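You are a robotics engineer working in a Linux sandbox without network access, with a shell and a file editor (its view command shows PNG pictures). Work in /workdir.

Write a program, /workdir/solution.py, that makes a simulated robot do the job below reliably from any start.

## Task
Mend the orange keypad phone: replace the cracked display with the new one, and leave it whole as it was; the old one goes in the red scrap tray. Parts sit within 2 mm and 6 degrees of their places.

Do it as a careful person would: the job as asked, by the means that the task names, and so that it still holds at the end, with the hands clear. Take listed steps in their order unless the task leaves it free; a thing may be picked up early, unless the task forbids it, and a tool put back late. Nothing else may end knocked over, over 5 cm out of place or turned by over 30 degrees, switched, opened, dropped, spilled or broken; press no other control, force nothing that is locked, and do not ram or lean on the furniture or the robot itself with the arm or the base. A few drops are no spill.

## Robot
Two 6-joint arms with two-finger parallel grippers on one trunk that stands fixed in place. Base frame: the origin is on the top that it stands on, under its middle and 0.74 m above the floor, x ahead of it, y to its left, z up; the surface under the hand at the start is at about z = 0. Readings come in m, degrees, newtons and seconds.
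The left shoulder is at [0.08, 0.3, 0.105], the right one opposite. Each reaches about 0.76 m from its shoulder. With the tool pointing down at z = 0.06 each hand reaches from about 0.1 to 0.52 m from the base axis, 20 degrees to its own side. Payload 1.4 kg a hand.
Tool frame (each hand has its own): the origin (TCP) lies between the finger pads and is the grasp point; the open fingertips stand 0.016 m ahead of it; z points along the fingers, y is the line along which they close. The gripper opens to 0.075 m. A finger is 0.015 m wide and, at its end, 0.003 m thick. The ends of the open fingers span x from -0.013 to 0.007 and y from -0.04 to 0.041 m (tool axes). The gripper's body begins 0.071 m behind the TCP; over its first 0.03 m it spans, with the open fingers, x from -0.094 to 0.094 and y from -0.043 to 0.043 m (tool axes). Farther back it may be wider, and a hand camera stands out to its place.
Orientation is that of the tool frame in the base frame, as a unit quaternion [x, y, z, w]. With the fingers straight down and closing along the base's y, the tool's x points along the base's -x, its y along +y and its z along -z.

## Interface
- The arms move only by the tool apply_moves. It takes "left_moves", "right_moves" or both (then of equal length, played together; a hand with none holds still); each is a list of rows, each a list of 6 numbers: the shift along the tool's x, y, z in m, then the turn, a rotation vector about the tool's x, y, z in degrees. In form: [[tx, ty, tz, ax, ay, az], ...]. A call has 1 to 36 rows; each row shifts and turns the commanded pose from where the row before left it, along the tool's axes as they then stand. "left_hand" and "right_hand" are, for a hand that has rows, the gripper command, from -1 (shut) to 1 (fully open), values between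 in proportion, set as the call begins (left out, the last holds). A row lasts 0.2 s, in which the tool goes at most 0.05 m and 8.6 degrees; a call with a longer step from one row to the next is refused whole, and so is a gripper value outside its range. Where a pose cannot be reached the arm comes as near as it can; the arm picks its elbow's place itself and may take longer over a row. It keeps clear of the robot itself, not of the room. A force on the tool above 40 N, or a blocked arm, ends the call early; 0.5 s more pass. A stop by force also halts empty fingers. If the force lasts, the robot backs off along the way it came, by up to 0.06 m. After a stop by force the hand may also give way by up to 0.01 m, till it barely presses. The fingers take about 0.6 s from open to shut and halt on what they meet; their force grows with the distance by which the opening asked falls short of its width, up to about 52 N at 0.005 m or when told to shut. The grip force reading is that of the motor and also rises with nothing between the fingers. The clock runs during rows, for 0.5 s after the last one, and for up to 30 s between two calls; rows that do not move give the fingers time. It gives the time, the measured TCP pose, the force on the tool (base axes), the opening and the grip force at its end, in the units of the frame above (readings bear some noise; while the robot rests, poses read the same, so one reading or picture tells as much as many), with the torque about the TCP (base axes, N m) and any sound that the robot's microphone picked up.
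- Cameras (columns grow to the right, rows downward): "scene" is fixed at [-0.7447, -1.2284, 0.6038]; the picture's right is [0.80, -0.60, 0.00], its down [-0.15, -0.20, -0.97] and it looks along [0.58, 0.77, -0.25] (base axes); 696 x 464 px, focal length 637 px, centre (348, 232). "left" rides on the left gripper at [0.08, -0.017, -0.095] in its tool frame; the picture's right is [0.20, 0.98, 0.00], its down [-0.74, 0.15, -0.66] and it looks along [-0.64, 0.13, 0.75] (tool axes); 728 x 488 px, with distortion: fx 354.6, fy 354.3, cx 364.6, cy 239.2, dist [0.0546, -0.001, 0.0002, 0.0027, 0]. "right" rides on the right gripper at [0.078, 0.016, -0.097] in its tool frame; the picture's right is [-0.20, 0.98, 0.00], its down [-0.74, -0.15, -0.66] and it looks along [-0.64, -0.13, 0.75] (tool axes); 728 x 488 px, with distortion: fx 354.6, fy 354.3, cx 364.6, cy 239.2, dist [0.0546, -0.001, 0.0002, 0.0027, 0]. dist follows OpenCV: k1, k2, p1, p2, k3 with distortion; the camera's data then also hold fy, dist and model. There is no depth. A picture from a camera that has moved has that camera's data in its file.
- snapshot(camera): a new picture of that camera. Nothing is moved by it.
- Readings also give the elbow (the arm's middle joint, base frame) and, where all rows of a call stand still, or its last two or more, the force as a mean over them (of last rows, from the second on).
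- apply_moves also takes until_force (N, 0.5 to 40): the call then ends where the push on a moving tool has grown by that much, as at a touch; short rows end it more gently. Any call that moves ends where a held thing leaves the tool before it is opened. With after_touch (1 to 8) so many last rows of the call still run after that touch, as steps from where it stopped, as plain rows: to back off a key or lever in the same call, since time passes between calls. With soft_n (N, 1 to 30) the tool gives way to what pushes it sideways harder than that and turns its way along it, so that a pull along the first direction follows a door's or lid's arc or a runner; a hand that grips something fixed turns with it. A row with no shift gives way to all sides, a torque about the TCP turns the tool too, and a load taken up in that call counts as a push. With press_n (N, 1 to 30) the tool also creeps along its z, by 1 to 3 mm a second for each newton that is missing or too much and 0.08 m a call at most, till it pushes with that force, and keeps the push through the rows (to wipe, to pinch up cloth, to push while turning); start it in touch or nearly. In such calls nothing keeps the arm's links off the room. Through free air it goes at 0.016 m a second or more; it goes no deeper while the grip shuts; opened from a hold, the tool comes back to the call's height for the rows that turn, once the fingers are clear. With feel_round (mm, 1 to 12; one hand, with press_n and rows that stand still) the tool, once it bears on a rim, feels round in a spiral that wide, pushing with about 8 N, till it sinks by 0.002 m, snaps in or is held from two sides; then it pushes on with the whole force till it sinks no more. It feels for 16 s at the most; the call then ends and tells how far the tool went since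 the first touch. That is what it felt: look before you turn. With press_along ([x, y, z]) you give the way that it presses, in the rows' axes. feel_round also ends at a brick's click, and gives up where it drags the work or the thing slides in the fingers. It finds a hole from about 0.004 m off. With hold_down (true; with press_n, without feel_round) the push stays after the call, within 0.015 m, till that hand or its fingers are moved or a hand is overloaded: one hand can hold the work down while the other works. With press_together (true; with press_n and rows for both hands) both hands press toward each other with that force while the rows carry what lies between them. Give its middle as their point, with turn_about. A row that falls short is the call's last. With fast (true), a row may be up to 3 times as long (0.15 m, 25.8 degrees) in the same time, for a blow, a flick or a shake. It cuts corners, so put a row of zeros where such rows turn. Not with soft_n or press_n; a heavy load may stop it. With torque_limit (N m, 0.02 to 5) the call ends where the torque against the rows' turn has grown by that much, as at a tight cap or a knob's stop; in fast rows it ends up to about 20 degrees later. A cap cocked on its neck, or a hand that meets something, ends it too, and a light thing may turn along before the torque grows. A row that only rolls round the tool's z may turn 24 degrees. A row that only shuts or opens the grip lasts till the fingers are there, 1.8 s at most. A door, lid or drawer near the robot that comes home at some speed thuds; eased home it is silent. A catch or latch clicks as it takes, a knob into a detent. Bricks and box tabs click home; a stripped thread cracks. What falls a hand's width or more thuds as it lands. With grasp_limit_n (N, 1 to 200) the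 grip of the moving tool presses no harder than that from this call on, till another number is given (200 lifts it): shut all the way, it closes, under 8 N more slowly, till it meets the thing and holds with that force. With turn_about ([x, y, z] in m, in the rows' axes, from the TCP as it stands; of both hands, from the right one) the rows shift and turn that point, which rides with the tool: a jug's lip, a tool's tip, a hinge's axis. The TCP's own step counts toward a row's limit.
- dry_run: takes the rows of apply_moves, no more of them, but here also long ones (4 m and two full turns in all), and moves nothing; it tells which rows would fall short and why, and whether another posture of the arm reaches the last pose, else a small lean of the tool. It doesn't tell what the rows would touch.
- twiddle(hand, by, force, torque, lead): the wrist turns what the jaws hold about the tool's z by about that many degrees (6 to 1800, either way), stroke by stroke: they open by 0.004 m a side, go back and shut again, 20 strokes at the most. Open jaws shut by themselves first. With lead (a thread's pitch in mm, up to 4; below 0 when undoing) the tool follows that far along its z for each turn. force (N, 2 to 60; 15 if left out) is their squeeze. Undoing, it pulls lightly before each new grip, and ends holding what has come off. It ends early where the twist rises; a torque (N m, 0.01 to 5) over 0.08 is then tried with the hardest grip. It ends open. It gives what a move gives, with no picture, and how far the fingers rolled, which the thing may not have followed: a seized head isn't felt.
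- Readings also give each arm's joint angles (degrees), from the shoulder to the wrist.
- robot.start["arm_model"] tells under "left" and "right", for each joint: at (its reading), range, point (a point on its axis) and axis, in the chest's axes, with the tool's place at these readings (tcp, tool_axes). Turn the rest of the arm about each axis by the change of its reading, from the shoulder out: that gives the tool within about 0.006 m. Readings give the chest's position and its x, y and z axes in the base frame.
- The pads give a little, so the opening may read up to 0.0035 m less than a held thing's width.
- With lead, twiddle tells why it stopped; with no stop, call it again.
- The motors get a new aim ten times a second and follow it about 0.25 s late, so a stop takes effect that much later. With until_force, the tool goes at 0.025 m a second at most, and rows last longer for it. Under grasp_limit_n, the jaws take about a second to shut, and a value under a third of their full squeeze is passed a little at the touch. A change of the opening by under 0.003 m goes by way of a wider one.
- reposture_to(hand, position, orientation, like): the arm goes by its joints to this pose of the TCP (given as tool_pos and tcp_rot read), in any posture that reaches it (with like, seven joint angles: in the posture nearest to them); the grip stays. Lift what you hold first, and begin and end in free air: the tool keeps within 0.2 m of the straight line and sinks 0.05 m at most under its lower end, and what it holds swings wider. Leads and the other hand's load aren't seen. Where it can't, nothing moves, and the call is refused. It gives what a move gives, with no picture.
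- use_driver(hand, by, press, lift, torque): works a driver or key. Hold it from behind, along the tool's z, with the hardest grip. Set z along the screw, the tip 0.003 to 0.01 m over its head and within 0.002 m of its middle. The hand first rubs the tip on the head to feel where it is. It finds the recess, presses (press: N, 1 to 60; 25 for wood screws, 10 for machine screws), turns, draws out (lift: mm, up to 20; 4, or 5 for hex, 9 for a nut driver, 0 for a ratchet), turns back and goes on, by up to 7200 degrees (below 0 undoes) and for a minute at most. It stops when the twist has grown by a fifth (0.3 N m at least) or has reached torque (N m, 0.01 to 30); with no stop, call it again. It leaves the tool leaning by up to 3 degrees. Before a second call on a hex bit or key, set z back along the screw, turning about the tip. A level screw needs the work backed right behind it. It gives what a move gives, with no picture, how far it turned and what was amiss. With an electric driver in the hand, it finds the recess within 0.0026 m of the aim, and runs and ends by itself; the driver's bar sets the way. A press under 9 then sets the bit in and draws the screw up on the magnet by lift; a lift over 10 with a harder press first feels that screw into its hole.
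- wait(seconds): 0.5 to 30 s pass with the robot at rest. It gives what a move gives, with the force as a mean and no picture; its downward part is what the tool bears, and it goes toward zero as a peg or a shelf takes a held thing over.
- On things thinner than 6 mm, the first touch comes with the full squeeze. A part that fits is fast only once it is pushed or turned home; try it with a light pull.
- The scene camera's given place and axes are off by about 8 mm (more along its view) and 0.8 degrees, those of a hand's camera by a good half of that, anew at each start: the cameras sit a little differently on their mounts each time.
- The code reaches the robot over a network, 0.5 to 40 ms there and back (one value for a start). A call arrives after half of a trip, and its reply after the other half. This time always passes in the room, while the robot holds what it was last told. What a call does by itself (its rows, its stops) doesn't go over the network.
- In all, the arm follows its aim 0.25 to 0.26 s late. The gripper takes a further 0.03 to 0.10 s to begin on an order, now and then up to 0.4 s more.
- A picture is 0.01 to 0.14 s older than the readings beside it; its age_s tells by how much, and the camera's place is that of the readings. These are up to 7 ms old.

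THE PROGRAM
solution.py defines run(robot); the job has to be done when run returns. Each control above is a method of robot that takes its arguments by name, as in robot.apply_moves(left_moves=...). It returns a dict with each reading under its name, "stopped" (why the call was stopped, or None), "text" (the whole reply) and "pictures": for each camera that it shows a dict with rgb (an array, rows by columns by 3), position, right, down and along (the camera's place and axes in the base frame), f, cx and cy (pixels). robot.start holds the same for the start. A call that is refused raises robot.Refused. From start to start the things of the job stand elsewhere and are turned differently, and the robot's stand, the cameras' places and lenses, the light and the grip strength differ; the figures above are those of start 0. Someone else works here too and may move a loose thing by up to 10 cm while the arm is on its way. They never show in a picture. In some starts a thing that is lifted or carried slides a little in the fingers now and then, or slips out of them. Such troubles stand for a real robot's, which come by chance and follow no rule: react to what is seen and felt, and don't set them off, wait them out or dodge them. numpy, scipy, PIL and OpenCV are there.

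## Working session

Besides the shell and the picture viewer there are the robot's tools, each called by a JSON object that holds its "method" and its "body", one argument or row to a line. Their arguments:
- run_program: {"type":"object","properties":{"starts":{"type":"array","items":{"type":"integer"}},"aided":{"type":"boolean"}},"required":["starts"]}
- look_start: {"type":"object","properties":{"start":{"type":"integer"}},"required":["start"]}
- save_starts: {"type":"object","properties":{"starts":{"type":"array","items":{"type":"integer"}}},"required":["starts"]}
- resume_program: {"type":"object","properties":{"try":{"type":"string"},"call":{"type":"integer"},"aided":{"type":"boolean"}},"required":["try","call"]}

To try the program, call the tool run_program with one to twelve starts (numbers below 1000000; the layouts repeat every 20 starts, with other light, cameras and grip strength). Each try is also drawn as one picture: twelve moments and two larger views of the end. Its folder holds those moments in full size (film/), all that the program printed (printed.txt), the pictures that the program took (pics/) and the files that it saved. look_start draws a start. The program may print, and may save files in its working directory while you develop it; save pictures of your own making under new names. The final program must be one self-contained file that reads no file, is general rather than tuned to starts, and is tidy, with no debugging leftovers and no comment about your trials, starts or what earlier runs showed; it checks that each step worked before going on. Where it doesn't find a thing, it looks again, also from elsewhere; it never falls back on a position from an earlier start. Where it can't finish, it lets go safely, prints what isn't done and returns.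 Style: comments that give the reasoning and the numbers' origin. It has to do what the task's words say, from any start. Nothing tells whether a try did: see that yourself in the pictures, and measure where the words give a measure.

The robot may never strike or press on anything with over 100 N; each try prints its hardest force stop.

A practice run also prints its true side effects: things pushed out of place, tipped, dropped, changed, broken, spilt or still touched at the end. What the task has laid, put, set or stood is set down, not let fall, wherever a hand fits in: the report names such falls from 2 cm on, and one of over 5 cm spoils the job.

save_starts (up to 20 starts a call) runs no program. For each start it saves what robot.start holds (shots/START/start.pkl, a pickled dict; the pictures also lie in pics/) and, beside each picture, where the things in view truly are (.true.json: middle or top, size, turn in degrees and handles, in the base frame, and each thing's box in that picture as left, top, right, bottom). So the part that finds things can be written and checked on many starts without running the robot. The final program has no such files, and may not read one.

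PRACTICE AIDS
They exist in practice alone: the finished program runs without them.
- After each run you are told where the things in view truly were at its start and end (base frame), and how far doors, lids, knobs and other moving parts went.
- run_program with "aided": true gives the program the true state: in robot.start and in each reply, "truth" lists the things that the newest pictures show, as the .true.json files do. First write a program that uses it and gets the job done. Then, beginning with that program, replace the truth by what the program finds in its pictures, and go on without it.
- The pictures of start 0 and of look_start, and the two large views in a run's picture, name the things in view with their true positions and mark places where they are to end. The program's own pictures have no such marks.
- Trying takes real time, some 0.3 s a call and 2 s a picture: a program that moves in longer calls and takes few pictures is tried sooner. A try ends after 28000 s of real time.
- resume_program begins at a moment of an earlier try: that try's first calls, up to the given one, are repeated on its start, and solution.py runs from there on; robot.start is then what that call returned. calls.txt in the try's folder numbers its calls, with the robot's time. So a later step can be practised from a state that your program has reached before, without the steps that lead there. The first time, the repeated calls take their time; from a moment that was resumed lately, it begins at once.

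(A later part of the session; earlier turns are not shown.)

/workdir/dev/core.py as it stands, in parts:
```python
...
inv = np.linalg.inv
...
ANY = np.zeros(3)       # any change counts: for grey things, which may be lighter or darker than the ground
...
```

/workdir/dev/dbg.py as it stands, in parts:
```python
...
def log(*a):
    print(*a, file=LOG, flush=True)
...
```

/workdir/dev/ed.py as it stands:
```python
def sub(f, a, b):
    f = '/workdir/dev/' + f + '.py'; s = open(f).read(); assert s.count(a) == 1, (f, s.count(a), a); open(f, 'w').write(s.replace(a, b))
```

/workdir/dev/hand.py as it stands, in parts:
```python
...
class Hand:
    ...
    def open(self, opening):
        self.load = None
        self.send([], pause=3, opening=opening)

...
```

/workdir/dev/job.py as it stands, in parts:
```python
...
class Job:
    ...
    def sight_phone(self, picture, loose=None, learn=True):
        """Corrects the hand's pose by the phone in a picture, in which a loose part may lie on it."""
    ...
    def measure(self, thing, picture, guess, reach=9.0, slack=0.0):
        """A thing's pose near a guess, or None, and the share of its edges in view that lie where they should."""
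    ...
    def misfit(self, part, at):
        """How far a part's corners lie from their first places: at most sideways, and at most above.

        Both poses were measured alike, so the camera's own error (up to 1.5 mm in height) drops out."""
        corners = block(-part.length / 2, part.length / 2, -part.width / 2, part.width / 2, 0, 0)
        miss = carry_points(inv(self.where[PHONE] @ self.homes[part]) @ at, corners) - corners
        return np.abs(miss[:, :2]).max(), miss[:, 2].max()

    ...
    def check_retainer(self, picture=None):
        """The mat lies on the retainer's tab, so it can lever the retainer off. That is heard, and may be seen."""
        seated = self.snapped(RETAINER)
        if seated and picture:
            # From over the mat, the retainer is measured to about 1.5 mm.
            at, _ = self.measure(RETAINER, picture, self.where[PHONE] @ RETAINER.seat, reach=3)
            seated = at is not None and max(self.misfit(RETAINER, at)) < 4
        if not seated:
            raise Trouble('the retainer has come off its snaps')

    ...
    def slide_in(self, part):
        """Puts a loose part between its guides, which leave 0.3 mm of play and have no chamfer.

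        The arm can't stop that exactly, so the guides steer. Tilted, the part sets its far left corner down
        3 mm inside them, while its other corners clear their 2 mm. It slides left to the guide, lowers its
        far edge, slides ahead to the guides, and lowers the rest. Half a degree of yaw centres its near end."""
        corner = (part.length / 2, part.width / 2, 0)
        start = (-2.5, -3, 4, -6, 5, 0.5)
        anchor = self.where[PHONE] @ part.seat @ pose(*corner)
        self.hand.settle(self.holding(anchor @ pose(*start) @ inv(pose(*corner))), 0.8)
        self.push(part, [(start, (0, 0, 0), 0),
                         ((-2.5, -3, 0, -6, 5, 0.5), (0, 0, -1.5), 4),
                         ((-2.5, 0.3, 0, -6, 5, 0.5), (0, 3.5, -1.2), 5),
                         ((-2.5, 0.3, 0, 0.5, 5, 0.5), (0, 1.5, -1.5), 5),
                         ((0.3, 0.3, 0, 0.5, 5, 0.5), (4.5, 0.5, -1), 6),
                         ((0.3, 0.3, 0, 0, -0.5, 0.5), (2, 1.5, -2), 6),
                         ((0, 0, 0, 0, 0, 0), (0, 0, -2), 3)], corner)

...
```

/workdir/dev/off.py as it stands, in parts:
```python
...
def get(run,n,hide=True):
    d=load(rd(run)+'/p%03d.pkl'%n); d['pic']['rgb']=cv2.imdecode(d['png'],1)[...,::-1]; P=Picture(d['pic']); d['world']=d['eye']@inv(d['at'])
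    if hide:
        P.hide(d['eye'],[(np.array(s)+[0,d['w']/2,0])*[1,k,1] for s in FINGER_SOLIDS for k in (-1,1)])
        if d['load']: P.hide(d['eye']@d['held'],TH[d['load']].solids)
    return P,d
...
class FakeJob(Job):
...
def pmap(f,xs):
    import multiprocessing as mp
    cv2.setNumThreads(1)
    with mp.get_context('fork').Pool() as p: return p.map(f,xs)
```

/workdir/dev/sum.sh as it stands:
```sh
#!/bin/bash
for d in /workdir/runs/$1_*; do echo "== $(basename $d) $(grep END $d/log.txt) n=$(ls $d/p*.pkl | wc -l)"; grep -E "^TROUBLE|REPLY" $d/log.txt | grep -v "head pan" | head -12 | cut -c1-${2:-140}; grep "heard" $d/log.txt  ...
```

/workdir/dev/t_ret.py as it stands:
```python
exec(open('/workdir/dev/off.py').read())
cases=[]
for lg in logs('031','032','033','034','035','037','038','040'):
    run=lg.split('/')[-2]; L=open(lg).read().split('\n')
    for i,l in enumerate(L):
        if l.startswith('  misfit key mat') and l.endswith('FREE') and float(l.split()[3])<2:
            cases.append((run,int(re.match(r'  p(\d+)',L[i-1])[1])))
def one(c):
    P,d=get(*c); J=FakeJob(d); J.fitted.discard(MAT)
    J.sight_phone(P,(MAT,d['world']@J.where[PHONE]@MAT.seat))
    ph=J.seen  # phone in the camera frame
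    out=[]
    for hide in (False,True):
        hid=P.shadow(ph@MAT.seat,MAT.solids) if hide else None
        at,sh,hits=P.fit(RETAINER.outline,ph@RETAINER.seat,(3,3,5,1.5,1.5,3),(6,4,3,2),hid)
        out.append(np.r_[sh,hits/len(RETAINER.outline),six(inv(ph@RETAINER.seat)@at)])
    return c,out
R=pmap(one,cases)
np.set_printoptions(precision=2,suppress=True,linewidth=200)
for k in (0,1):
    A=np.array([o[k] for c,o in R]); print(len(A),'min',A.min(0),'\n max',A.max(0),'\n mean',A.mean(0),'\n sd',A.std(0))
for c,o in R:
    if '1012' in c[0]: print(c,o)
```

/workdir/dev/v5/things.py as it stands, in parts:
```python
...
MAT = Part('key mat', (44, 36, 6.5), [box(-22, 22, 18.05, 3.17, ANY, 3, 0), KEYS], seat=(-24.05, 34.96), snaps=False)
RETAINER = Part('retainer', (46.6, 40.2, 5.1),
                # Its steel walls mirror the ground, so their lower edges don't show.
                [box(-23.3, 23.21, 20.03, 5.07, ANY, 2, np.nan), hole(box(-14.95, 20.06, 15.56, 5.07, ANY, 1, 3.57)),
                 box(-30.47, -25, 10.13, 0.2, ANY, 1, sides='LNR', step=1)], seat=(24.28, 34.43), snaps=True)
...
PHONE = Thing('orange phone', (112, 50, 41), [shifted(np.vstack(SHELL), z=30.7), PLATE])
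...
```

```bash
cd /workdir && for d in runs/042_*; do echo == $d; grep -E "^EXP|TROUBLE" $d/log.txt | grep -E "variant|stage [345]|POP|end|TROUBLE" | cut -c4-110; done
```

```text
== runs/042_start1012
 variant -4.0 -3 at [-3.7 -3.   4.8 -5.9  4.7  0.5]
   stage 3 [-3.3  1.7  0.4  0.2  4.7  0.5] [1.2, -0.5, 1.3] 
   stage 4 [2.5 0.4 0.2 0.2 4.3 0.2] [-5.8, -0.2, 1.3] 
   stage 5 [ 2.1  1.2  0.1 -0.2 -0.5  0.2] [0.3, -0.9, 3.3] 
   end 0.71 -0.22
 variant -5.5 -3 at [-5.2 -2.5  5.1 -5.7  4.5  0.8]
   stage 3 [-5.7  1.7  0.2  0.5  4.9  0.7] [-1.1, -0.3, 2.6] 
   stage 4 [ 2.5 -0.6  0.3  0.5  4.2  0.1] [-2.2, -1.6, 3.4] 
   stage 5 [ 2.3  0.6  0.3 -0.2 -0.7  0.2] [0.2, -0.1, 3.1] 
   end 1.03 -0.12
 variant -2.5 -3 at [-2.3 -3.2  4.1 -5.9  4.8  0.5]
   stage 3 [-1.2  1.   0.7  0.3  4.5  0.7] [-0.7, -0.6, 2.1] 
   stage 4 [ 2.3 -0.4  0.4  0.1  3.9 -0.2] [-5.9, 0.3, 0.9] 
   stage 5 [ 2.  -0.1  0.4 -0.2 -0.7 -0.1] [-2.7, -0.7, 2.9] 
   end 0.80 -0.19
 variant -1.0 -3 at [-0.8 -3.2  4.4 -5.7  4.7  0.5]
   stage 3 [-1.   0.9  0.4  0.4  4.5  0.6] [-0.6, 0.8, 1.4] 
   stage 4 [ 2.4 -0.6  0.4  0.5  4.   0.1] [-6.2, 0.6, 0.8] 
   stage 5 [ 1.9  0.4  0.4 -0.1 -0.9  0.2] [-0.3, -1.5, 3.6] 
   end 0.83 -0.38
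 variant 0.5 -3 at [ 0.8 -3.1  4.5 -5.9  4.7  0.5]
   stage 3 [0.1 0.4 0.  0.1 5.  0.5] [0.5, -1.0, 2.5] 
   stage 4 [ 2.8 -0.9  0.   0.3  4.  -0. ] [-5.2, 0.8, 1.0] 
   stage 5 [ 2.3  0.1 -0.2 -0.4 -1.  -0. ] [-0.2, -1.7, 4.0] 
   end 0.84 0.12
 variant -3.2 -3 at [-2.7 -3.   4.6 -5.6  4.8  0.4]
   stage 3 [-1.1  0.7  0.4  0.7  4.7  0.7] [-0.5, -0.7, 2.1] 
   stage 4 [ 2.6 -0.1  0.4  0.6  4.3 -0.1] [-5.9, 0.7, 0.2] 
   stage 5 [ 2.2  0.6  0.3  0.2 -0.3 -0. ] [-0.5, -1.2, 2.1] 
   end 1.23 -0.25
 variant -4.7 -3 at [-5.3 -2.5  4.6 -5.8  4.5  0.4]
   stage 3 [-5.5  2.   0.2  0.6  4.8  0.6] [-0.2, -0.8, 2.0] 
   stage 4 [ 2.9 -0.7  0.   0.4  3.8 -0. ] [-5.7, 0.1, 1.3] 
   stage 5 [ 2.5  0.4  0.1 -0.3 -0.9 -0. ] [0.1, -1.3, 2.7] 
   end 0.64 -0.41
 variant -2.5 -0.5 at [-3.  -0.1  4.1 -5.7  5.   0.4]
   stage 3 [-3.   1.   0.1  0.2  4.6  0.5] [-0.5, 0.4, 1.8] 
   stage 4 [ 2.8 -0.5 -0.1  0.4  4.  -0.2] [-6.6, 0.4, 0.8] 
   stage 5 [ 2.   0.3 -0.  -0.1 -0.8  0.3] [0.5, -1.3, 3.0] 
   end 1.21 -0.19
 variant -2.5 1.0 at [-2.7  1.1  5.  -5.7  4.6  0.4]
   stage 3 [-3.2  9.7  1.9  2.2  4.7  0.8] [-1.1, 0.7, 2.8] 
   stage 4 [2.5 7.2 1.5 2.2 4.4 0.1] [-4.9, 0.8, 2.8] 
   stage 5 [ 1.4  7.8  1.7  1.7 -0.8  0.6] [0.2, 0.1, 4.7] 
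   end 6.56 1.04
 variant -1.8 -3 at [-2.3 -2.6  4.5 -5.5  5.1  0.6]
   stage 3 [0.4 1.7 0.  0.4 5.1 0.5] [-0.4, 1.3, 1.8] 
   stage 4 [ 3.3  0.3 -0.3  0.5  5.1  0. ] [-4.0, -1.1, 0.6] 
   stage 5 [ 3.   1.3 -0.4  0.  -0.1  0.1] [-0.6, -1.5, 3.1] 
   end 1.63 -0.07
== runs/042_start5800
 variant -4.0 -3 at [-4.3 -3.   3.4 -6.   5.1  0.5]
   stage 3 [-3.9  1.7  0.3  0.7  5.   0.5] [-0.1, 1.1, 1.4] 
   stage 4 [2.8 1.3 0.1 0.5 4.4 0.1] [-4.4, -0.6, 0.4] 
   stage 5 [ 1.7  0.9 -0.2 -0.2 -0.4  0.3] [0.4, -0.1, 3.0] 
   end 0.36 0.73
 variant -5.5 -3 at [-5.7 -2.3  4.  -6.1  5.   0.6]
   stage 3 [-6.3  1.7  0.   0.4  5.2  0.6] [-1.1, 0.4, 2.8] 
   stage 4 [ 2.6  0.8 -0.5  0.5  4.6  0. ] [-4.7, 0.4, 0.1] POP
   end 2.78 3.04
 variant -2.5 -3 at [-2.8 -2.5  3.8 -6.1  5.   0.6]
   stage 3 [-3.   1.7  0.9  0.2  5.   0.9] [-1.6, 0.6, 2.1] 
   stage 4 [2.7 1.2 0.8 0.7 4.5 0.2] [-4.5, 1.3, 1.7] 
   stage 5 [ 1.9  1.4  0.7  0.1 -0.5  0.5] [-0.8, -0.6, 2.2] 
   end 0.65 0.79
 variant -1.0 -3 at [-0.2 -3.   3.7 -6.1  4.9  0.6]
   stage 3 [-0.6  1.2  0.   0.4  5.1  0.5] [-0.2, -0.6, 2.3] 
   stage 4 [2.9 0.7 0.  0.6 4.3 0. ] [-5.2, 0.1, 1.3] 
   stage 5 [ 1.5  0.5 -0.2  0.  -0.3  0.2] [0.5, -0.8, 2.8] 
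   end 0.47 0.34
 variant 0.5 -3 at [-0.2 -2.9  3.2 -5.7  5.5  0.8]
   stage 3 [-0.4  1.3  1.4  0.5  5.5  0.7] [-1.0, 1.0, 1.9] 
   stage 4 [2.7 0.7 0.8 0.9 4.6 0.3] [-4.2, -1.7, 2.1] 
   stage 5 [ 1.8  0.7  1.1  0.2 -0.2  0.3] [-0.5, -0.6, 2.3] 
   end 1.15 0.13
 variant -3.2 -3 at [-3.1 -2.5  3.8 -5.9  5.2  0.6]
   stage 3 [-3.9  0.7  0.1  0.5  5.3  0.4] [-0.7, 1.1, 0.2] 
   stage 4 [ 2.3  0.3  0.1  0.6  4.3 -0. ] [-5.0, 1.3, -0.6] 
   stage 5 [ 1.5  0.3 -0.4  0.1 -0.2  0.4] [0.1, -1.0, 1.2] 
   end 0.88 0.39
 variant -4.7 -3 at [-4.6 -3.6  4.4 -6.   5.2  0.4]
   stage 3 [-4.4  1.   0.8  0.2  5.1  0.4] [-1.3, 2.7, 1.7] 
   stage 4 [ 2.5  0.5  0.5  0.2  4.7 -0.2] [-4.6, -1.3, 0.3] 
   stage 5 [ 1.4  0.5  0.7 -0.1 -0.4  0.3] [-0.6, 0.2, 2.6] 
   end 0.40 0.93
 variant -2.5 -0.5 at [-1.9 -1.2  4.  -6.   5.   0.2]
   stage 3 [-3.1  1.2  0.1  0.7  5.   0.7] [0.2, 0.5, 1.6] 
   stage 4 [2.7 0.9 0.1 0.7 4.3 0. ] [-5.3, -0.9, 2.0] 
   stage 5 [ 1.8  0.6 -0.1  0.2 -0.4  0.3] [0.4, -0.8, 2.3] 
   end 0.40 0.33
 variant -2.5 1.0 at [-2.4  0.8  3.7 -5.8  5.3  0.3]
   stage 3 [-3.1  1.2  0.   0.4  5.3  0.6] [-1.6, -0.3, 1.4] 
   stage 4 [ 2.7  0.5 -0.   0.5  4.4  0. ] [-4.3, 0.4, 1.2] 
   stage 5 [ 1.6  0.7 -0.3 -0.  -0.6  0.4] [-0.3, -0.5, 2.9] 
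   end 0.68 0.32
 variant -1.8 -3 at [-1.2 -3.1  4.2 -5.9  5.2  0.5]
   stage 3 [-1.5  1.   0.5  0.2  5.1  0.5] [0.8, 0.6, 1.4] 
   stage 4 [ 2.8  0.5  0.1 -0.   4.5  0. ] [-5.0, -0.9, 1.8] 
   stage 5 [ 2.   0.6  0.  -0.7 -0.5  0.2] [0.7, 0.1, 2.5] 
   end 0.39 0.67
```

```bash
cd /workdir && cat > /tmp/e.py <<'EOF'
exec(open('/workdir/dev/ed.py').read())
sub('job','''        start = (-2.5, -3, 4, -6, 5, 0.5)
''','''        # The retainer's tab reaches 4 mm under the mat, which must land on it so as not to ram its end.
        back = -1.7 if part is MAT else -2.5
        start = (back, -3, 4, -6, 5, 0.5)
''')
sub('job','''                         ((-2.5, -3, 0, -6, 5, 0.5), (0, 0, -1.5), 4),
                         ((-2.5, 0.3, 0, -6, 5, 0.5), (0, 3.5, -1.2), 5),
                         ((-2.5, 0.3, 0, 0.5, 5, 0.5), (0, 1.5, -1.5), 5),
''','''                         ((back, -3, 0, -6, 5, 0.5), (0, 0, -1.5), 4),
                         ((back, 0.3, 0, -6, 5, 0.5), (0, 3.5, -1.2), 5),
                         ((back, 0.3, 0, 0.5, 5, 0.5), (0, 1.5, -1.5), 5),
''')
sub('job','''        3 mm inside them, while its other corners clear their 2 mm. It slides left to the guide, lowers its
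''','''        2 to 3 mm inside them, while its other corners clear their 2 mm. It slides left to the guide, lowers its
''')
sub('job','''so it can lever the retainer off. That is heard, and may be seen."""''','''so it can push the retainer off. That is heard, and may be seen."""''')
EOF
python3 /tmp/e.py; awk 'length>120{print FILENAME": "FNR": "length}' dev/core.py dev/things.py dev/hand.py dev/job.py
cat > dev/t_ret2.py <<'EOF'
exec(open('/workdir/dev/t_ret.py').read().split('def one')[0])
def one(c):
    P,d=get(*c); J=FakeJob(d); J.fitted.discard(MAT)
    J.sight_phone(P,(MAT,d['world']@J.where[PHONE]@MAT.seat)); J.where[PHONE]=inv(d['world'])@J.seen; J.homes={RETAINER:RETAINER.seat}
    at,sh=J.measure(RETAINER,P,J.where[PHONE]@RETAINER.seat,reach=3)
    return c,sh,None if at is None else max(J.misfit(RETAINER,at))
R=pmap(one,cases); print(len(R),[r for r in R if r[2] is None],min(r[1] for r in R),sorted(round(r[2],1) for r in R if r[2] is not None)[-5:])
EOF
python3 dev/t_ret2.py; dev/mk.sh; mkdir -p dev/v6; cp dev/core.py dev/things.py dev/hand.py dev/job.py dev/v6/
```

```text
37 [] 0.8817204301075269 [np.float64(1.2), np.float64(1.4), np.float64(1.4), np.float64(1.5), np.float64(1.8)]
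```

{"method": "run_program", "body": {
  "starts": [5618,7000,7104,7205,7306,7407,7508,7609,7710,7811]
}}

```text
start 5618: the program ran to its end; ended at 341 s after 268 calls; force stops 0; side effects: none; picture: runs/043_start5618/film.png
truly, at the start (base frame, m): new display middle [0.188, 0.247, 0.016], turned -98.0 degrees; white key mat middle [0.284, 0.338, 0.038], turned -90.0 degrees; green keypad phone body middle [0.308, 0.338, 0.031], turned -90.0 degrees; steel display retainer middle [0.329, 0.338, 0.037], turned -90.0 degrees; orange front cover middle [0.308, 0.338, 0.036], turned -90.0 degrees; cracked display middle [0.332, 0.338, 0.036], turned -90.0 degrees; scrap tray top [0.363, 0.241, 0.004], turned -179.0 degrees; red scrap tray middle [0.363, 0.241, 0.01], turned -179.0 degrees; keypad phone leaflet middle [0.552, 0.306, 0.133], turned -94.0 degrees; stripped grey chassis middle [0.323, -0.202, 0.027], turned -90.0 degrees; grey parts board middle [0.323, -0.367, 0.009], turned -90.0 degrees; phone rebuild leaflet middle [0.577, -0.202, 0.133], turned -90.0 degrees; black spares board middle [0.188, 0.247, 0.007], turned -98.0 degrees; beige parts board middle [0.308, 0.498, 0.007], turned -90.0 degrees; black ringer speaker middle [0.263, -0.059, 0.016], turned -90.0 degrees; white parts board middle [0.323, -0.037, 0.007], turned -90.0 degrees
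truly, at the end (base frame, m): new display middle [0.332, 0.338, 0.036], turned -90.0 degrees; white key mat middle [0.284, 0.338, 0.038], turned -90.0 degrees; green keypad phone body middle [0.308, 0.338, 0.031], turned -90.0 degrees; steel display retainer middle [0.329, 0.338, 0.037], turned -90.0 degrees; orange front cover middle [0.308, 0.338, 0.036], turned -90.0 degrees; cracked display middle [0.363, 0.241, 0.006], turned -90.0 degrees; scrap tray top [0.363, 0.241, 0.004], turned -179.0 degrees; stripped grey chassis middle [0.323, -0.202, 0.027], turned -90.0 degrees; grey parts board middle [0.323, -0.367, 0.009], turned -90.0 degrees; red scrap tray middle [0.363, 0.241, 0.01], turned -179.0 degrees; black spares board middle [0.188, 0.247, 0.007], turned -98.0 degrees; beige parts board middle [0.308, 0.498, 0.007], turned -90.0 degrees; phone rebuild leaflet middle [0.577, -0.202, 0.133], turned -90.0 degrees; keypad phone leaflet middle [0.552, 0.306, 0.133], turned -94.0 degrees; black ringer speaker middle [0.263, -0.059, 0.016], turned -90.0 degrees; white parts board middle [0.323, -0.037, 0.007], turned -90.0 degrees
Done: the phone has its new display, and the cracked one lies in the scrap tray.

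start 7000: the program ran to its end; ended at 285 s after 229 calls; force stops 0; side effects: none; picture: runs/043_start7000/film.png
truly, at the start (base frame, m): new display middle [0.157, 0.071, 0.016], turned -86.0 degrees; white key mat middle [0.184, 0.188, 0.038], turned -90.0 degrees; orange front cover middle [0.208, 0.188, 0.036], turned -90.0 degrees; silver shield cover middle [0.279, -0.221, 0.013], turned -90.0 degrees; stripped grey chassis middle [0.223, -0.352, 0.027], turned -90.0 degrees; phone rebuild leaflet middle [0.477, -0.352, 0.133], turned -90.0 degrees; white parts board middle [0.223, -0.187, 0.007], turned -90.0 degrees; keypad phone leaflet middle [0.511, 0.15, 0.133], turned -85.0 degrees; teal logic board middle [0.263, -0.141, 0.016], turned -90.0 degrees; beige parts board middle [0.208, 0.348, 0.007], turned -90.0 degrees; grey parts board middle [0.223, -0.517, 0.009], turned -90.0 degrees; slim black battery middle [0.147, -0.517, 0.017], turned 0.0 degrees; red scrap tray middle [0.278, 0.038, 0.01], turned -90.0 degrees; black spares board middle [0.157, 0.071, 0.007], turned -86.0 degrees
truly, at the end (base frame, m): new display middle [0.232, 0.188, 0.036], turned -90.0 degrees; white key mat middle [0.184, 0.188, 0.038], turned -90.0 degrees; steel display retainer middle [0.229, 0.188, 0.037], turned -90.0 degrees; orange front cover middle [0.208, 0.188, 0.036], turned -90.0 degrees; cracked display middle [0.279, 0.037, 0.006], turned -90.0 degrees; scrap tray top [0.278, 0.038, 0.004], turned -90.0 degrees; silver shield cover middle [0.279, -0.221, 0.013], turned -90.0 degrees; stripped grey chassis middle [0.223, -0.352, 0.027], turned -90.0 degrees; black spares board middle [0.157, 0.071, 0.007], turned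 -86.0 degrees; phone rebuild leaflet middle [0.477, -0.352, 0.133], turned -90.0 degrees; white parts board middle [0.223, -0.187, 0.007], turned -90.0 degrees; teal logic board middle [0.263, -0.141, 0.016], turned -90.0 degrees; beige parts board middle [0.208, 0.348, 0.007], turned -90.0 degrees; red scrap tray middle [0.278, 0.038, 0.01], turned -90.0 degrees; grey parts board middle [0.223, -0.517, 0.009], turned -90.0 degrees; slim black battery middle [0.147, -0.517, 0.017], turned 0.0 degrees
Done: the phone has its new display, and the cracked one lies in the scrap tray.

start 7104: the program ran to its end; ended at 340 s after 265 calls; force stops 0; side effects: none; picture: runs/043_start7104/film.png
truly, at the start (base frame, m): new display middle [0.193, 0.126, 0.016], turned -80.0 degrees; white key mat middle [0.284, 0.238, 0.038], turned -90.0 degrees; green keypad phone body middle [0.308, 0.238, 0.031], turned -90.0 degrees; orange front cover middle [0.308, 0.238, 0.036], turned -90.0 degrees; cracked display middle [0.332, 0.238, 0.036], turned -90.0 degrees; scrap tray top [0.378, 0.088, 0.004], turned -90.0 degrees; stripped grey chassis middle [0.323, -0.302, 0.027], turned -90.0 degrees; keypad phone leaflet middle [0.54, 0.333, 0.133], turned -91.0 degrees; silver shield cover middle [0.379, -0.171, 0.013], turned -90.0 degrees; beige parts board middle [0.308, 0.398, 0.007], turned -90.0 degrees; phone rebuild leaflet middle [0.577, -0.302, 0.133], turned -90.0 degrees; white parts board middle [0.323, -0.137, 0.007], turned -90.0 degrees; grey parts board middle [0.323, -0.467, 0.009], turned -90.0 degrees; teal logic board middle [0.363, -0.091, 0.016], turned -90.0 degrees; red scrap tray middle [0.378, 0.088, 0.01], turned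 -90.0 degrees; slim black battery middle [0.247, -0.467, 0.017], turned 0.0 degrees
truly, at the end (base frame, m): new display middle [0.332, 0.238, 0.036], turned -90.0 degrees; white key mat middle [0.284, 0.238, 0.038], turned -90.0 degrees; green keypad phone body middle [0.308, 0.238, 0.031], turned -90.0 degrees; steel display retainer middle [0.329, 0.238, 0.037], turned -90.0 degrees; orange front cover middle [0.308, 0.238, 0.036], turned -90.0 degrees; cracked display middle [0.38, 0.088, 0.006], turned -90.0 degrees; scrap tray top [0.378, 0.088, 0.004], turned -90.0 degrees; stripped grey chassis middle [0.323, -0.302, 0.027], turned -90.0 degrees; silver shield cover middle [0.379, -0.171, 0.013], turned -90.0 degrees; phone rebuild leaflet middle [0.577, -0.302, 0.133], turned -90.0 degrees; beige parts board middle [0.308, 0.398, 0.007], turned -90.0 degrees; black spares board middle [0.193, 0.126, 0.007], turned -80.0 degrees; red scrap tray middle [0.378, 0.088, 0.01], turned -90.0 degrees; white parts board middle [0.323, -0.137, 0.007], turned -90.0 degrees; grey parts board middle [0.323, -0.467, 0.009], turned -90.0 degrees; teal logic board middle [0.363, -0.091, 0.016], turned -90.0 degrees
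Done: the phone has its new display, and the cracked one lies in the scrap tray.

start 7205: the program ran to its end; ended at 309 s after 254 calls; force stops 0; side effects: none; picture: runs/043_start7205/film.png
truly, at the start (base frame, m): new display middle [0.128, 0.148, 0.016], turned -103.0 degrees; white key mat middle [0.184, 0.238, 0.038], turned -90.0 degrees; green keypad phone body middle [0.208, 0.238, 0.031], turned -90.0 degrees; orange front cover middle [0.208, 0.238, 0.036], turned -90.0 degrees; scrap tray top [0.278, 0.088, 0.004], turned -90.0 degrees; stripped grey chassis middle [0.223, -0.302, 0.027], turned -90.0 degrees; keypad phone leaflet middle [0.451, 0.35, 0.133], turned -89.0 degrees; phone rebuild leaflet middle [0.477, -0.302, 0.133], turned -90.0 degrees; silver shield cover middle [0.279, -0.171, 0.013], turned -90.0 degrees; beige parts board middle [0.208, 0.398, 0.007], turned -90.0 degrees; white parts board middle [0.223, -0.137, 0.007], turned -90.0 degrees; grey parts board middle [0.223, -0.467, 0.009], turned -90.0 degrees; teal logic board middle [0.263, -0.091, 0.016], turned -90.0 degrees; red scrap tray middle [0.278, 0.088, 0.01], turned -90.0 degrees; slim black battery middle [0.147, -0.467, 0.017], turned 0.0 degrees; black spares board middle [0.128, 0.148, 0.007], turned -103.0 degrees
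truly, at the end (base frame, m): new display middle [0.232, 0.238, 0.036], turned -90.0 degrees; white key mat middle [0.184, 0.238, 0.038], turned -90.0 degrees; green keypad phone body middle [0.208, 0.238, 0.031], turned -90.0 degrees; steel display retainer middle [0.229, 0.238, 0.037], turned -90.0 degrees; orange front cover middle [0.208, 0.238, 0.036], turned -90.0 degrees; cracked display middle [0.279, 0.089, 0.006], turned -90.0 degrees; scrap tray top [0.278, 0.088, 0.004], turned -90.0 degrees; stripped grey chassis middle [0.223, -0.302, 0.027], turned -90.0 degrees; black spares board middle [0.128, 0.148, 0.007], turned -103.0 degrees; phone rebuild leaflet middle [0.477, -0.302, 0.133], turned -90.0 degrees; silver shield cover middle [0.279, -0.171, 0.013], turned -90.0 degrees; beige parts board middle [0.208, 0.398, 0.007], turned -90.0 degrees; red scrap tray middle [0.278, 0.088, 0.01], turned -90.0 degrees; white parts board middle [0.223, -0.137, 0.007], turned -90.0 degrees; grey parts board middle [0.223, -0.467, 0.009], turned -90.0 degrees; teal logic board middle [0.263, -0.091, 0.016], turned -90.0 degrees
Done: the phone has its new display, and the cracked one lies in the scrap tray.

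start 7306: the program ran to its end; ended at 323 s after 249 calls; force stops 0; side effects: none; picture: runs/043_start7306/film.png
truly, at the start (base frame, m): new display middle [0.248, 0.011, 0.016], turned -69.0 degrees; white key mat middle [0.284, 0.188, 0.038], turned -90.0 degrees; orange front cover middle [0.308, 0.188, 0.036], turned -90.0 degrees; cracked display middle [0.332, 0.188, 0.036], turned -90.0 degrees; scrap tray top [0.378, 0.038, 0.004], turned -90.0 degrees; silver shield cover middle [0.379, -0.221, 0.013], turned -90.0 degrees; stripped grey chassis middle [0.323, -0.352, 0.027], turned -90.0 degrees; beige parts board middle [0.308, 0.348, 0.007], turned -90.0 degrees; white parts board middle [0.323, -0.187, 0.007], turned -90.0 degrees; square camera module middle [0.309, -0.179, 0.018], turned -90.0 degrees; phone rebuild leaflet middle [0.577, -0.352, 0.133], turned -90.0 degrees; teal logic board middle [0.363, -0.141, 0.016], turned -90.0 degrees; black ringer speaker middle [0.263, -0.209, 0.016], turned -90.0 degrees; blue earphone socket middle [0.309, -0.131, 0.017], turned -90.0 degrees; green port board middle [0.263, -0.145, 0.016], turned -90.0 degrees; keypad phone leaflet middle [0.58, 0.111, 0.133], turned -80.0 degrees
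truly, at the end (base frame, m): new display middle [0.332, 0.188, 0.036], turned -90.0 degrees; white key mat middle [0.284, 0.188, 0.038], turned -90.0 degrees; steel display retainer middle [0.329, 0.188, 0.037], turned -90.0 degrees; orange front cover middle [0.308, 0.188, 0.036], turned -90.0 degrees; cracked display middle [0.38, 0.037, 0.006], turned -90.0 degrees; scrap tray top [0.378, 0.038, 0.004], turned -90.0 degrees; stripped grey chassis middle [0.323, -0.352, 0.027], turned -90.0 degrees; silver shield cover middle [0.379, -0.221, 0.013], turned -90.0 degrees; white parts board middle [0.323, -0.187, 0.007], turned -90.0 degrees; square camera module middle [0.309, -0.179, 0.018], turned -90.0 degrees; phone rebuild leaflet middle [0.577, -0.352, 0.133], turned -90.0 degrees; teal logic board middle [0.363, -0.141, 0.016], turned -90.0 degrees; beige parts board middle [0.308, 0.348, 0.007], turned -90.0 degrees; black ringer speaker middle [0.263, -0.209, 0.016], turned -90.0 degrees; red scrap tray middle [0.378, 0.038, 0.01], turned -90.0 degrees; blue earphone socket middle [0.309, -0.131, 0.017], turned -90.0 degrees
Done: the phone has its new display, and the cracked one lies in the scrap tray.

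start 7407: the program ran to its end; ended at 325 s after 247 calls; force stops 0; side effects: none; picture: runs/043_start7407/film.png
truly, at the start (base frame, m): new display middle [0.198, 0.114, 0.016], turned -94.0 degrees; white key mat middle [0.284, 0.238, 0.038], turned -90.0 degrees; green keypad phone body middle [0.308, 0.238, 0.031], turned -90.0 degrees; steel display retainer middle [0.329, 0.238, 0.037], turned -90.0 degrees; orange front cover middle [0.308, 0.238, 0.036], turned -90.0 degrees; cracked display middle [0.332, 0.238, 0.036], turned -90.0 degrees; scrap tray top [0.378, 0.088, 0.004], turned -90.0 degrees; stripped grey chassis middle [0.323, -0.302, 0.027], turned -90.0 degrees; keypad phone leaflet middle [0.551, 0.3, 0.133], turned -94.0 degrees; silver shield cover middle [0.379, -0.171, 0.013], turned -90.0 degrees; beige parts board middle [0.308, 0.398, 0.007], turned -90.0 degrees; phone rebuild leaflet middle [0.577, -0.302, 0.133], turned -90.0 degrees; round gold buzzer motor middle [0.309, -0.177, 0.016], turned -90.0 degrees; white parts board middle [0.323, -0.137, 0.007], turned -90.0 degrees; square camera module middle [0.309, -0.129, 0.018], turned -90.0 degrees; grey parts board middle [0.323, -0.467, 0.009], turned -90.0 degrees
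truly, at the end (base frame, m): new display middle [0.332, 0.238, 0.036], turned -90.0 degrees; white key mat middle [0.284, 0.238, 0.038], turned -90.0 degrees; green keypad phone body middle [0.308, 0.238, 0.031], turned -90.0 degrees; steel display retainer middle [0.329, 0.238, 0.037], turned -90.0 degrees; orange front cover middle [0.308, 0.238, 0.036], turned -90.0 degrees; cracked display middle [0.379, 0.086, 0.006], turned -90.0 degrees; scrap tray top [0.378, 0.088, 0.004], turned -90.0 degrees; stripped grey chassis middle [0.323, -0.302, 0.027], turned -90.0 degrees; silver shield cover middle [0.379, -0.171, 0.013], turned -90.0 degrees; phone rebuild leaflet middle [0.577, -0.302, 0.133], turned -90.0 degrees; round gold buzzer motor middle [0.309, -0.177, 0.016], turned -90.0 degrees; beige parts board middle [0.308, 0.398, 0.007], turned -90.0 degrees; red scrap tray middle [0.378, 0.088, 0.01], turned -90.0 degrees; black spares board middle [0.198, 0.114, 0.007], turned -94.0 degrees; white parts board middle [0.323, -0.137, 0.007], turned -90.0 degrees; square camera module middle [0.309, -0.129, 0.018], turned -90.0 degrees
Done: the phone has its new display, and the cracked one lies in the scrap tray.

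start 7508: the program ran to its end; ended at 335 s after 273 calls; force stops 0; side effects: none; picture: runs/043_start7508/film.png
truly, at the start (base frame, m): new display middle [0.146, 0.183, 0.016], turned -115.0 degrees; white key mat middle [0.234, 0.288, 0.038], turned -90.0 degrees; orange front cover middle [0.258, 0.288, 0.036], turned -90.0 degrees; cracked display middle [0.282, 0.288, 0.036], turned -90.0 degrees; scrap tray top [0.322, 0.167, 0.004], turned 161.0 degrees; phone rebuild leaflet middle [0.527, -0.252, 0.133], turned -90.0 degrees; keypad phone leaflet middle [0.549, 0.193, 0.133], turned -86.0 degrees; red scrap tray middle [0.322, 0.167, 0.01], turned 161.0 degrees; grey parts board middle [0.273, -0.417, 0.009], turned -90.0 degrees; silver shield cover middle [0.329, -0.121, 0.013], turned -90.0 degrees; beige parts board middle [0.258, 0.448, 0.007], turned -90.0 degrees; round gold buzzer motor middle [0.259, -0.127, 0.016], turned -90.0 degrees; white parts board middle [0.273, -0.087, 0.007], turned -90.0 degrees; square camera module middle [0.259, -0.079, 0.018], turned -90.0 degrees; teal logic board middle [0.313, -0.041, 0.016], turned -90.0 degrees; black ringer speaker middle [0.213, -0.109, 0.016], turned -90.0 degrees
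truly, at the end (base frame, m): new display middle [0.282, 0.288, 0.036], turned -90.0 degrees; white key mat middle [0.234, 0.288, 0.038], turned -90.0 degrees; steel display retainer middle [0.279, 0.288, 0.037], turned -90.0 degrees; orange front cover middle [0.258, 0.288, 0.036], turned -90.0 degrees; cracked display middle [0.322, 0.168, 0.006], turned -90.0 degrees; scrap tray top [0.322, 0.167, 0.004], turned 161.0 degrees; phone rebuild leaflet middle [0.527, -0.252, 0.133], turned -90.0 degrees; red scrap tray middle [0.322, 0.167, 0.01], turned 161.0 degrees; beige parts board middle [0.258, 0.448, 0.007], turned -90.0 degrees; black spares board middle [0.146, 0.183, 0.007], turned -115.0 degrees; grey parts board middle [0.273, -0.417, 0.009], turned -90.0 degrees; silver shield cover middle [0.329, -0.121, 0.013], turned -90.0 degrees; round gold buzzer motor middle [0.259, -0.127, 0.016], turned -90.0 degrees; white parts board middle [0.273, -0.087, 0.007], turned -90.0 degrees; square camera module middle [0.259, -0.079, 0.018], turned -90.0 degrees; teal logic board middle [0.313, -0.041, 0.016], turned -90.0 degrees
Done: the phone has its new display, and the cracked one lies in the scrap tray.

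start 7609: the program ran to its end; ended at 289 s after 233 calls; force stops 0; side effects: none; picture: runs/043_start7609/film.png
truly, at the start (base frame, m): new display middle [0.262, 0.059, 0.016], turned -115.0 degrees; white key mat middle [0.284, 0.238, 0.038], turned -90.0 degrees; green keypad phone body middle [0.308, 0.238, 0.031], turned -90.0 degrees; orange front cover middle [0.308, 0.238, 0.036], turned -90.0 degrees; cracked display middle [0.332, 0.238, 0.036], turned -90.0 degrees; scrap tray top [0.378, 0.088, 0.004], turned -90.0 degrees; stripped grey chassis middle [0.323, -0.302, 0.027], turned -90.0 degrees; keypad phone leaflet middle [0.56, 0.252, 0.133], turned -94.0 degrees; silver shield cover middle [0.379, -0.171, 0.013], turned -90.0 degrees; phone rebuild leaflet middle [0.577, -0.302, 0.133], turned -90.0 degrees; beige parts board middle [0.308, 0.398, 0.007], turned -90.0 degrees; round gold buzzer motor middle [0.309, -0.177, 0.016], turned -90.0 degrees; white parts board middle [0.323, -0.137, 0.007], turned -90.0 degrees; grey parts board middle [0.323, -0.467, 0.009], turned -90.0 degrees; teal logic board middle [0.363, -0.091, 0.016], turned -90.0 degrees; red scrap tray middle [0.378, 0.088, 0.01], turned -90.0 degrees
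truly, at the end (base frame, m): new display middle [0.332, 0.238, 0.036], turned -90.0 degrees; white key mat middle [0.284, 0.238, 0.038], turned -90.0 degrees; green keypad phone body middle [0.308, 0.238, 0.031], turned -90.0 degrees; steel display retainer middle [0.329, 0.238, 0.037], turned -90.0 degrees; orange front cover middle [0.308, 0.238, 0.036], turned -90.0 degrees; cracked display middle [0.379, 0.087, 0.006], turned -90.0 degrees; scrap tray top [0.378, 0.088, 0.004], turned -90.0 degrees; stripped grey chassis middle [0.323, -0.302, 0.027], turned -90.0 degrees; silver shield cover middle [0.379, -0.171, 0.013], turned -90.0 degrees; phone rebuild leaflet middle [0.577, -0.302, 0.133], turned -90.0 degrees; round gold buzzer motor middle [0.309, -0.177, 0.016], turned -90.0 degrees; beige parts board middle [0.308, 0.398, 0.007], turned -90.0 degrees; red scrap tray middle [0.378, 0.088, 0.01], turned -90.0 degrees; white parts board middle [0.323, -0.137, 0.007], turned -90.0 degrees; black spares board middle [0.262, 0.059, 0.007], turned -115.0 degrees; grey parts board middle [0.323, -0.467, 0.009], turned -90.0 degrees
Done: the phone has its new display, and the cracked one lies in the scrap tray.

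start 7710: the program ran to its end; ended at 307 s after 241 calls; force stops 0; side effects: none; picture: runs/043_start7710/film.png
truly, at the start (base frame, m): new display middle [0.186, 0.041, 0.016], turned -118.0 degrees; white key mat middle [0.234, 0.188, 0.038], turned -90.0 degrees; green keypad phone body middle [0.258, 0.188, 0.031], turned -90.0 degrees; orange front cover middle [0.258, 0.188, 0.036], turned -90.0 degrees; cracked display middle [0.282, 0.188, 0.036], turned -90.0 degrees; scrap tray top [0.328, 0.038, 0.004], turned -90.0 degrees; phone rebuild leaflet middle [0.527, -0.352, 0.133], turned -90.0 degrees; stripped grey chassis middle [0.273, -0.352, 0.027], turned -90.0 degrees; keypad phone leaflet middle [0.544, 0.206, 0.133], turned -96.0 degrees; beige parts board middle [0.258, 0.348, 0.007], turned -90.0 degrees; teal logic board middle [0.313, -0.141, 0.016], turned -90.0 degrees; white parts board middle [0.273, -0.187, 0.007], turned -90.0 degrees; square camera module middle [0.259, -0.179, 0.018], turned -90.0 degrees; black ringer speaker middle [0.213, -0.209, 0.016], turned -90.0 degrees; blue earphone socket middle [0.259, -0.131, 0.017], turned -90.0 degrees; green port board middle [0.213, -0.145, 0.016], turned -90.0 degrees
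truly, at the end (base frame, m): new display middle [0.282, 0.188, 0.036], turned -90.0 degrees; white key mat middle [0.234, 0.188, 0.038], turned -89.0 degrees; green keypad phone body middle [0.258, 0.188, 0.031], turned -90.0 degrees; steel display retainer middle [0.279, 0.188, 0.037], turned -90.0 degrees; orange front cover middle [0.258, 0.188, 0.036], turned -90.0 degrees; cracked display middle [0.329, 0.038, 0.006], turned -90.0 degrees; scrap tray top [0.328, 0.038, 0.004], turned -90.0 degrees; phone rebuild leaflet middle [0.527, -0.352, 0.133], turned -90.0 degrees; stripped grey chassis middle [0.273, -0.352, 0.027], turned -90.0 degrees; beige parts board middle [0.258, 0.348, 0.007], turned -90.0 degrees; black spares board middle [0.186, 0.041, 0.007], turned -118.0 degrees; red scrap tray middle [0.328, 0.038, 0.01], turned -90.0 degrees; teal logic board middle [0.313, -0.141, 0.016], turned -90.0 degrees; white parts board middle [0.273, -0.187, 0.007], turned -90.0 degrees; square camera module middle [0.259, -0.179, 0.018], turned -90.0 degrees; black ringer speaker middle [0.213, -0.209, 0.016], turned -90.0 degrees
Done: the phone has its new display, and the cracked one lies in the scrap tray.

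start 7811: the program ran to its end; ended at 299 s after 240 calls; force stops 0; side effects: none; picture: runs/043_start7811/film.png
truly, at the start (base frame, m): new display middle [0.207, -0.012, 0.016], turned -80.0 degrees; white key mat middle [0.234, 0.188, 0.038], turned -90.0 degrees; green keypad phone body middle [0.258, 0.188, 0.031], turned -90.0 degrees; orange front cover middle [0.258, 0.188, 0.036], turned -90.0 degrees; cracked display middle [0.282, 0.188, 0.036], turned -90.0 degrees; scrap tray top [0.328, 0.038, 0.004], turned -90.0 degrees; phone rebuild leaflet middle [0.527, -0.352, 0.133], turned -90.0 degrees; silver shield cover middle [0.329, -0.221, 0.013], turned -90.0 degrees; stripped grey chassis middle [0.273, -0.352, 0.027], turned -90.0 degrees; beige parts board middle [0.258, 0.348, 0.007], turned -90.0 degrees; white parts board middle [0.273, -0.187, 0.007], turned -90.0 degrees; keypad phone leaflet middle [0.521, 0.091, 0.133], turned -94.0 degrees; blue earphone socket middle [0.259, -0.131, 0.017], turned -90.0 degrees; green port board middle [0.213, -0.145, 0.016], turned -90.0 degrees; grey parts board middle [0.273, -0.517, 0.009], turned -90.0 degrees; red scrap tray middle [0.328, 0.038, 0.01], turned -90.0 degrees
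truly, at the end (base frame, m): new display middle [0.282, 0.188, 0.036], turned -90.0 degrees; white key mat middle [0.234, 0.188, 0.038], turned -89.0 degrees; green keypad phone body middle [0.258, 0.188, 0.031], turned -90.0 degrees; steel display retainer middle [0.279, 0.188, 0.037], turned -90.0 degrees; orange front cover middle [0.258, 0.188, 0.036], turned -90.0 degrees; cracked display middle [0.328, 0.037, 0.006], turned -90.0 degrees; scrap tray top [0.328, 0.038, 0.004], turned -90.0 degrees; phone rebuild leaflet middle [0.527, -0.352, 0.133], turned -90.0 degrees; silver shield cover middle [0.329, -0.221, 0.013], turned -90.0 degrees; stripped grey chassis middle [0.273, -0.352, 0.027], turned -90.0 degrees; beige parts board middle [0.258, 0.348, 0.007], turned -90.0 degrees; red scrap tray middle [0.328, 0.038, 0.01], turned -90.0 degrees; white parts board middle [0.273, -0.187, 0.007], turned -90.0 degrees; black spares board middle [0.207, -0.011, 0.007], turned -80.0 degrees; blue earphone socket middle [0.259, -0.131, 0.017], turned -90.0 degrees; green port board middle [0.213, -0.145, 0.016], turned -90.0 degrees
Done: the phone has its new display, and the cracked one lies in the scrap tray.
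```

```bash
cd /workdir; dev/sum.sh 043; for d in runs/043_*; do grep -E "heard" $d/log.txt | grep -v "misfit\|TROUBLE" | sed 's/  heard //' | tr '\n' '|'; echo; done | sort | uniq -c
python3 - <<'EOF'
# margins of every acceptance test over the recent debug logs
import glob,re,collections,numpy as np
M=collections.defaultdict(list)
for lg in sorted(glob.glob('/workdir/runs/035_*/log.txt')+glob.glob('/workdir/runs/04[03]_*/log.txt')):
    L=open(lg).read().split('\n'); first=set(); started=False
    for l in L:
        if l.startswith('bring'): started=True
        m=re.match(r'  p(\d+) (measure (.*?)|phone|held) (\d\.\d\d)/(\d\.\d\d)',l)
        if m and started and (m[1],m[2]) not in first:
            first.add((m[1],m[2])); M[m[2]].append((float(m[4]),float(m[5]),lg.split('/')[-2],m[1]))
for k,v in M.items():
    v.sort(); print(k,len(v),[(a,b,r[4:],n) for a,b,r,n in v[:3]],'cov',min(x[1] for x in v))
EOF
```

```text
== 043_start5618 END t=341 real=620 n=54
dis 0.61/-0.01 dis 0.50/-0.04f ret 0.16/-0.03 ret 0.12/-0.13f mat 0.35/1.10 mat 0.34/0.69f ret 0.18/0.15f cov 0.13/0.96 cov 0.17/0.58f 
== 043_start7000 END t=285 real=534 n=49
dis 0.21/0.00 dis 0.10/0.07f ret 0.15/0.11 ret 0.06/0.20f mat 0.83/1.04 mat 0.17/1.08f ret 0.19/0.23f cov 0.73/0.18 cov 0.60/0.38f 
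== 043_start7104 END t=340 real=626 n=54
dis 0.34/1.35 dis 0.23/0.33f ret 0.24/0.11 ret 0.22/-0.05f mat 0.26/0.40 mat 0.32/0.13f ret 0.19/0.31f cov 0.41/0.29 cov 0.26/0.44f 
== 043_start7205 END t=309 real=547 n=51
dis 0.48/0.34 dis 0.40/-0.23f ret 0.25/-0.02 ret 0.06/0.21f mat 0.51/0.30 mat 0.19/0.93f ret 0.25/0.01f cov 0.39/0.33 cov 0.22/0.19f 
== 043_start7306 END t=323 real=589 n=55
dis 0.37/0.42 dis 0.32/0.02f ret 0.23/-0.05 ret 0.11/-0.05f mat 0.11/1.15 mat 0.18/0.25f ret 0.06/0.46f cov 0.23/0.28 cov 0.20/0.17f 
== 043_start7407 END t=324 real=569 n=53
dis 0.37/0.85 dis 0.29/0.44f ret 0.16/0.23 ret 0.19/-0.00f mat 0.40/0.12 mat 0.32/0.10f ret 0.15/0.08f cov 0.41/0.61 cov 0.45/0.37f 
== 043_start7508 END t=335 real=604 n=56
dis 0.47/-0.05 dis 0.49/-0.29f ret 0.09/0.12 ret 0.85/-0.46f mat 0.21/1.59 mat 0.36/1.63f ret 0.18/0.42f mat 0.27/0.77 mat 0.29/0.74f ret 1.26/-0.18f cov 0.57/-0.02 cov 0.54/0.19f 
== 043_start7609 END t=289 real=524 n=50
dis 0.35/0.89 dis 0.31/0.33f ret 0.31/-0.08 ret 0.12/-0.05f mat 0.30/0.90 mat 0.26/-0.02f ret 0.37/0.83f cov 0.46/0.40 cov 0.43/0.24f 
== 043_start7710 END t=307 real=559 n=50
dis 0.39/-0.01 dis 0.43/-0.18f ret 0.11/0.32 ret 0.04/0.13f mat 0.80/1.38 mat 0.39/0.09f ret 0.50/0.95f cov 0.25/-0.24 cov 0.19/-0.14f 
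== 043_start7811 END t=299 real=548 n=51
dis 0.44/0.27 dis 0.37/0.02f ret 0.21/0.09 ret 0.09/0.11f mat 0.31/1.15 mat 0.33/0.38f ret 0.13/0.29f cov 0.06/-0.11 cov 0.11/0.04f 
     10 pop|pop|snap|snap|
measure front cover 140 [(0.84, 0.81, 'start7710', '46'), (0.84, 0.84, 'start5618', '14'), (0.85, 0.84, 'start7104', '50')] cov 0.69
phone 373 [(0.72, 0.5, 'start5618', '15'), (0.73, 0.28, 'start4010', '42'), (0.73, 0.33, 'start5618', '47')] cov 0.15
held 465 [(0.73, 0.5, 'start5618', '29'), (0.79, 0.65, 'start7710', '47'), (0.8, 0.67, 'start7710', '10')] cov 0.4
measure parts board 69 [(0.97, 0.69, 'start3202', '9'), (0.98, 0.66, 'start3101', '15'), (0.98, 0.66, 'start3505', '9')] cov 0.15
measure key mat 144 [(0.86, 0.55, 'start5618', '44'), (0.9, 0.57, 'start3000', '40'), (0.9, 0.57, 'start7205', '41')] cov 0.55
measure retainer 153 [(0.87, 0.77, 'start5618', '42'), (0.88, 0.78, 'start7407', '47'), (0.88, 0.78, 'start7508', '45')] cov 0.65
measure cracked display 72 [(0.76, 0.76, 'start5618', '30'), (0.82, 0.82, 'start7205', '27'), (0.83, 0.83, 'start7000', '25')] cov 0.76
measure scrap tray 23 [(0.91, 0.57, 'start3505', '24'), (0.94, 0.53, 'start4010', '24'), (0.94, 0.76, 'start3808', '25')] cov 0.5
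measure new display 73 [(0.59, 0.59, 'start3000', '24'), (0.86, 0.86, 'start5618', '32'), (0.88, 0.88, 'start7710', '27')] cov 0.59
```

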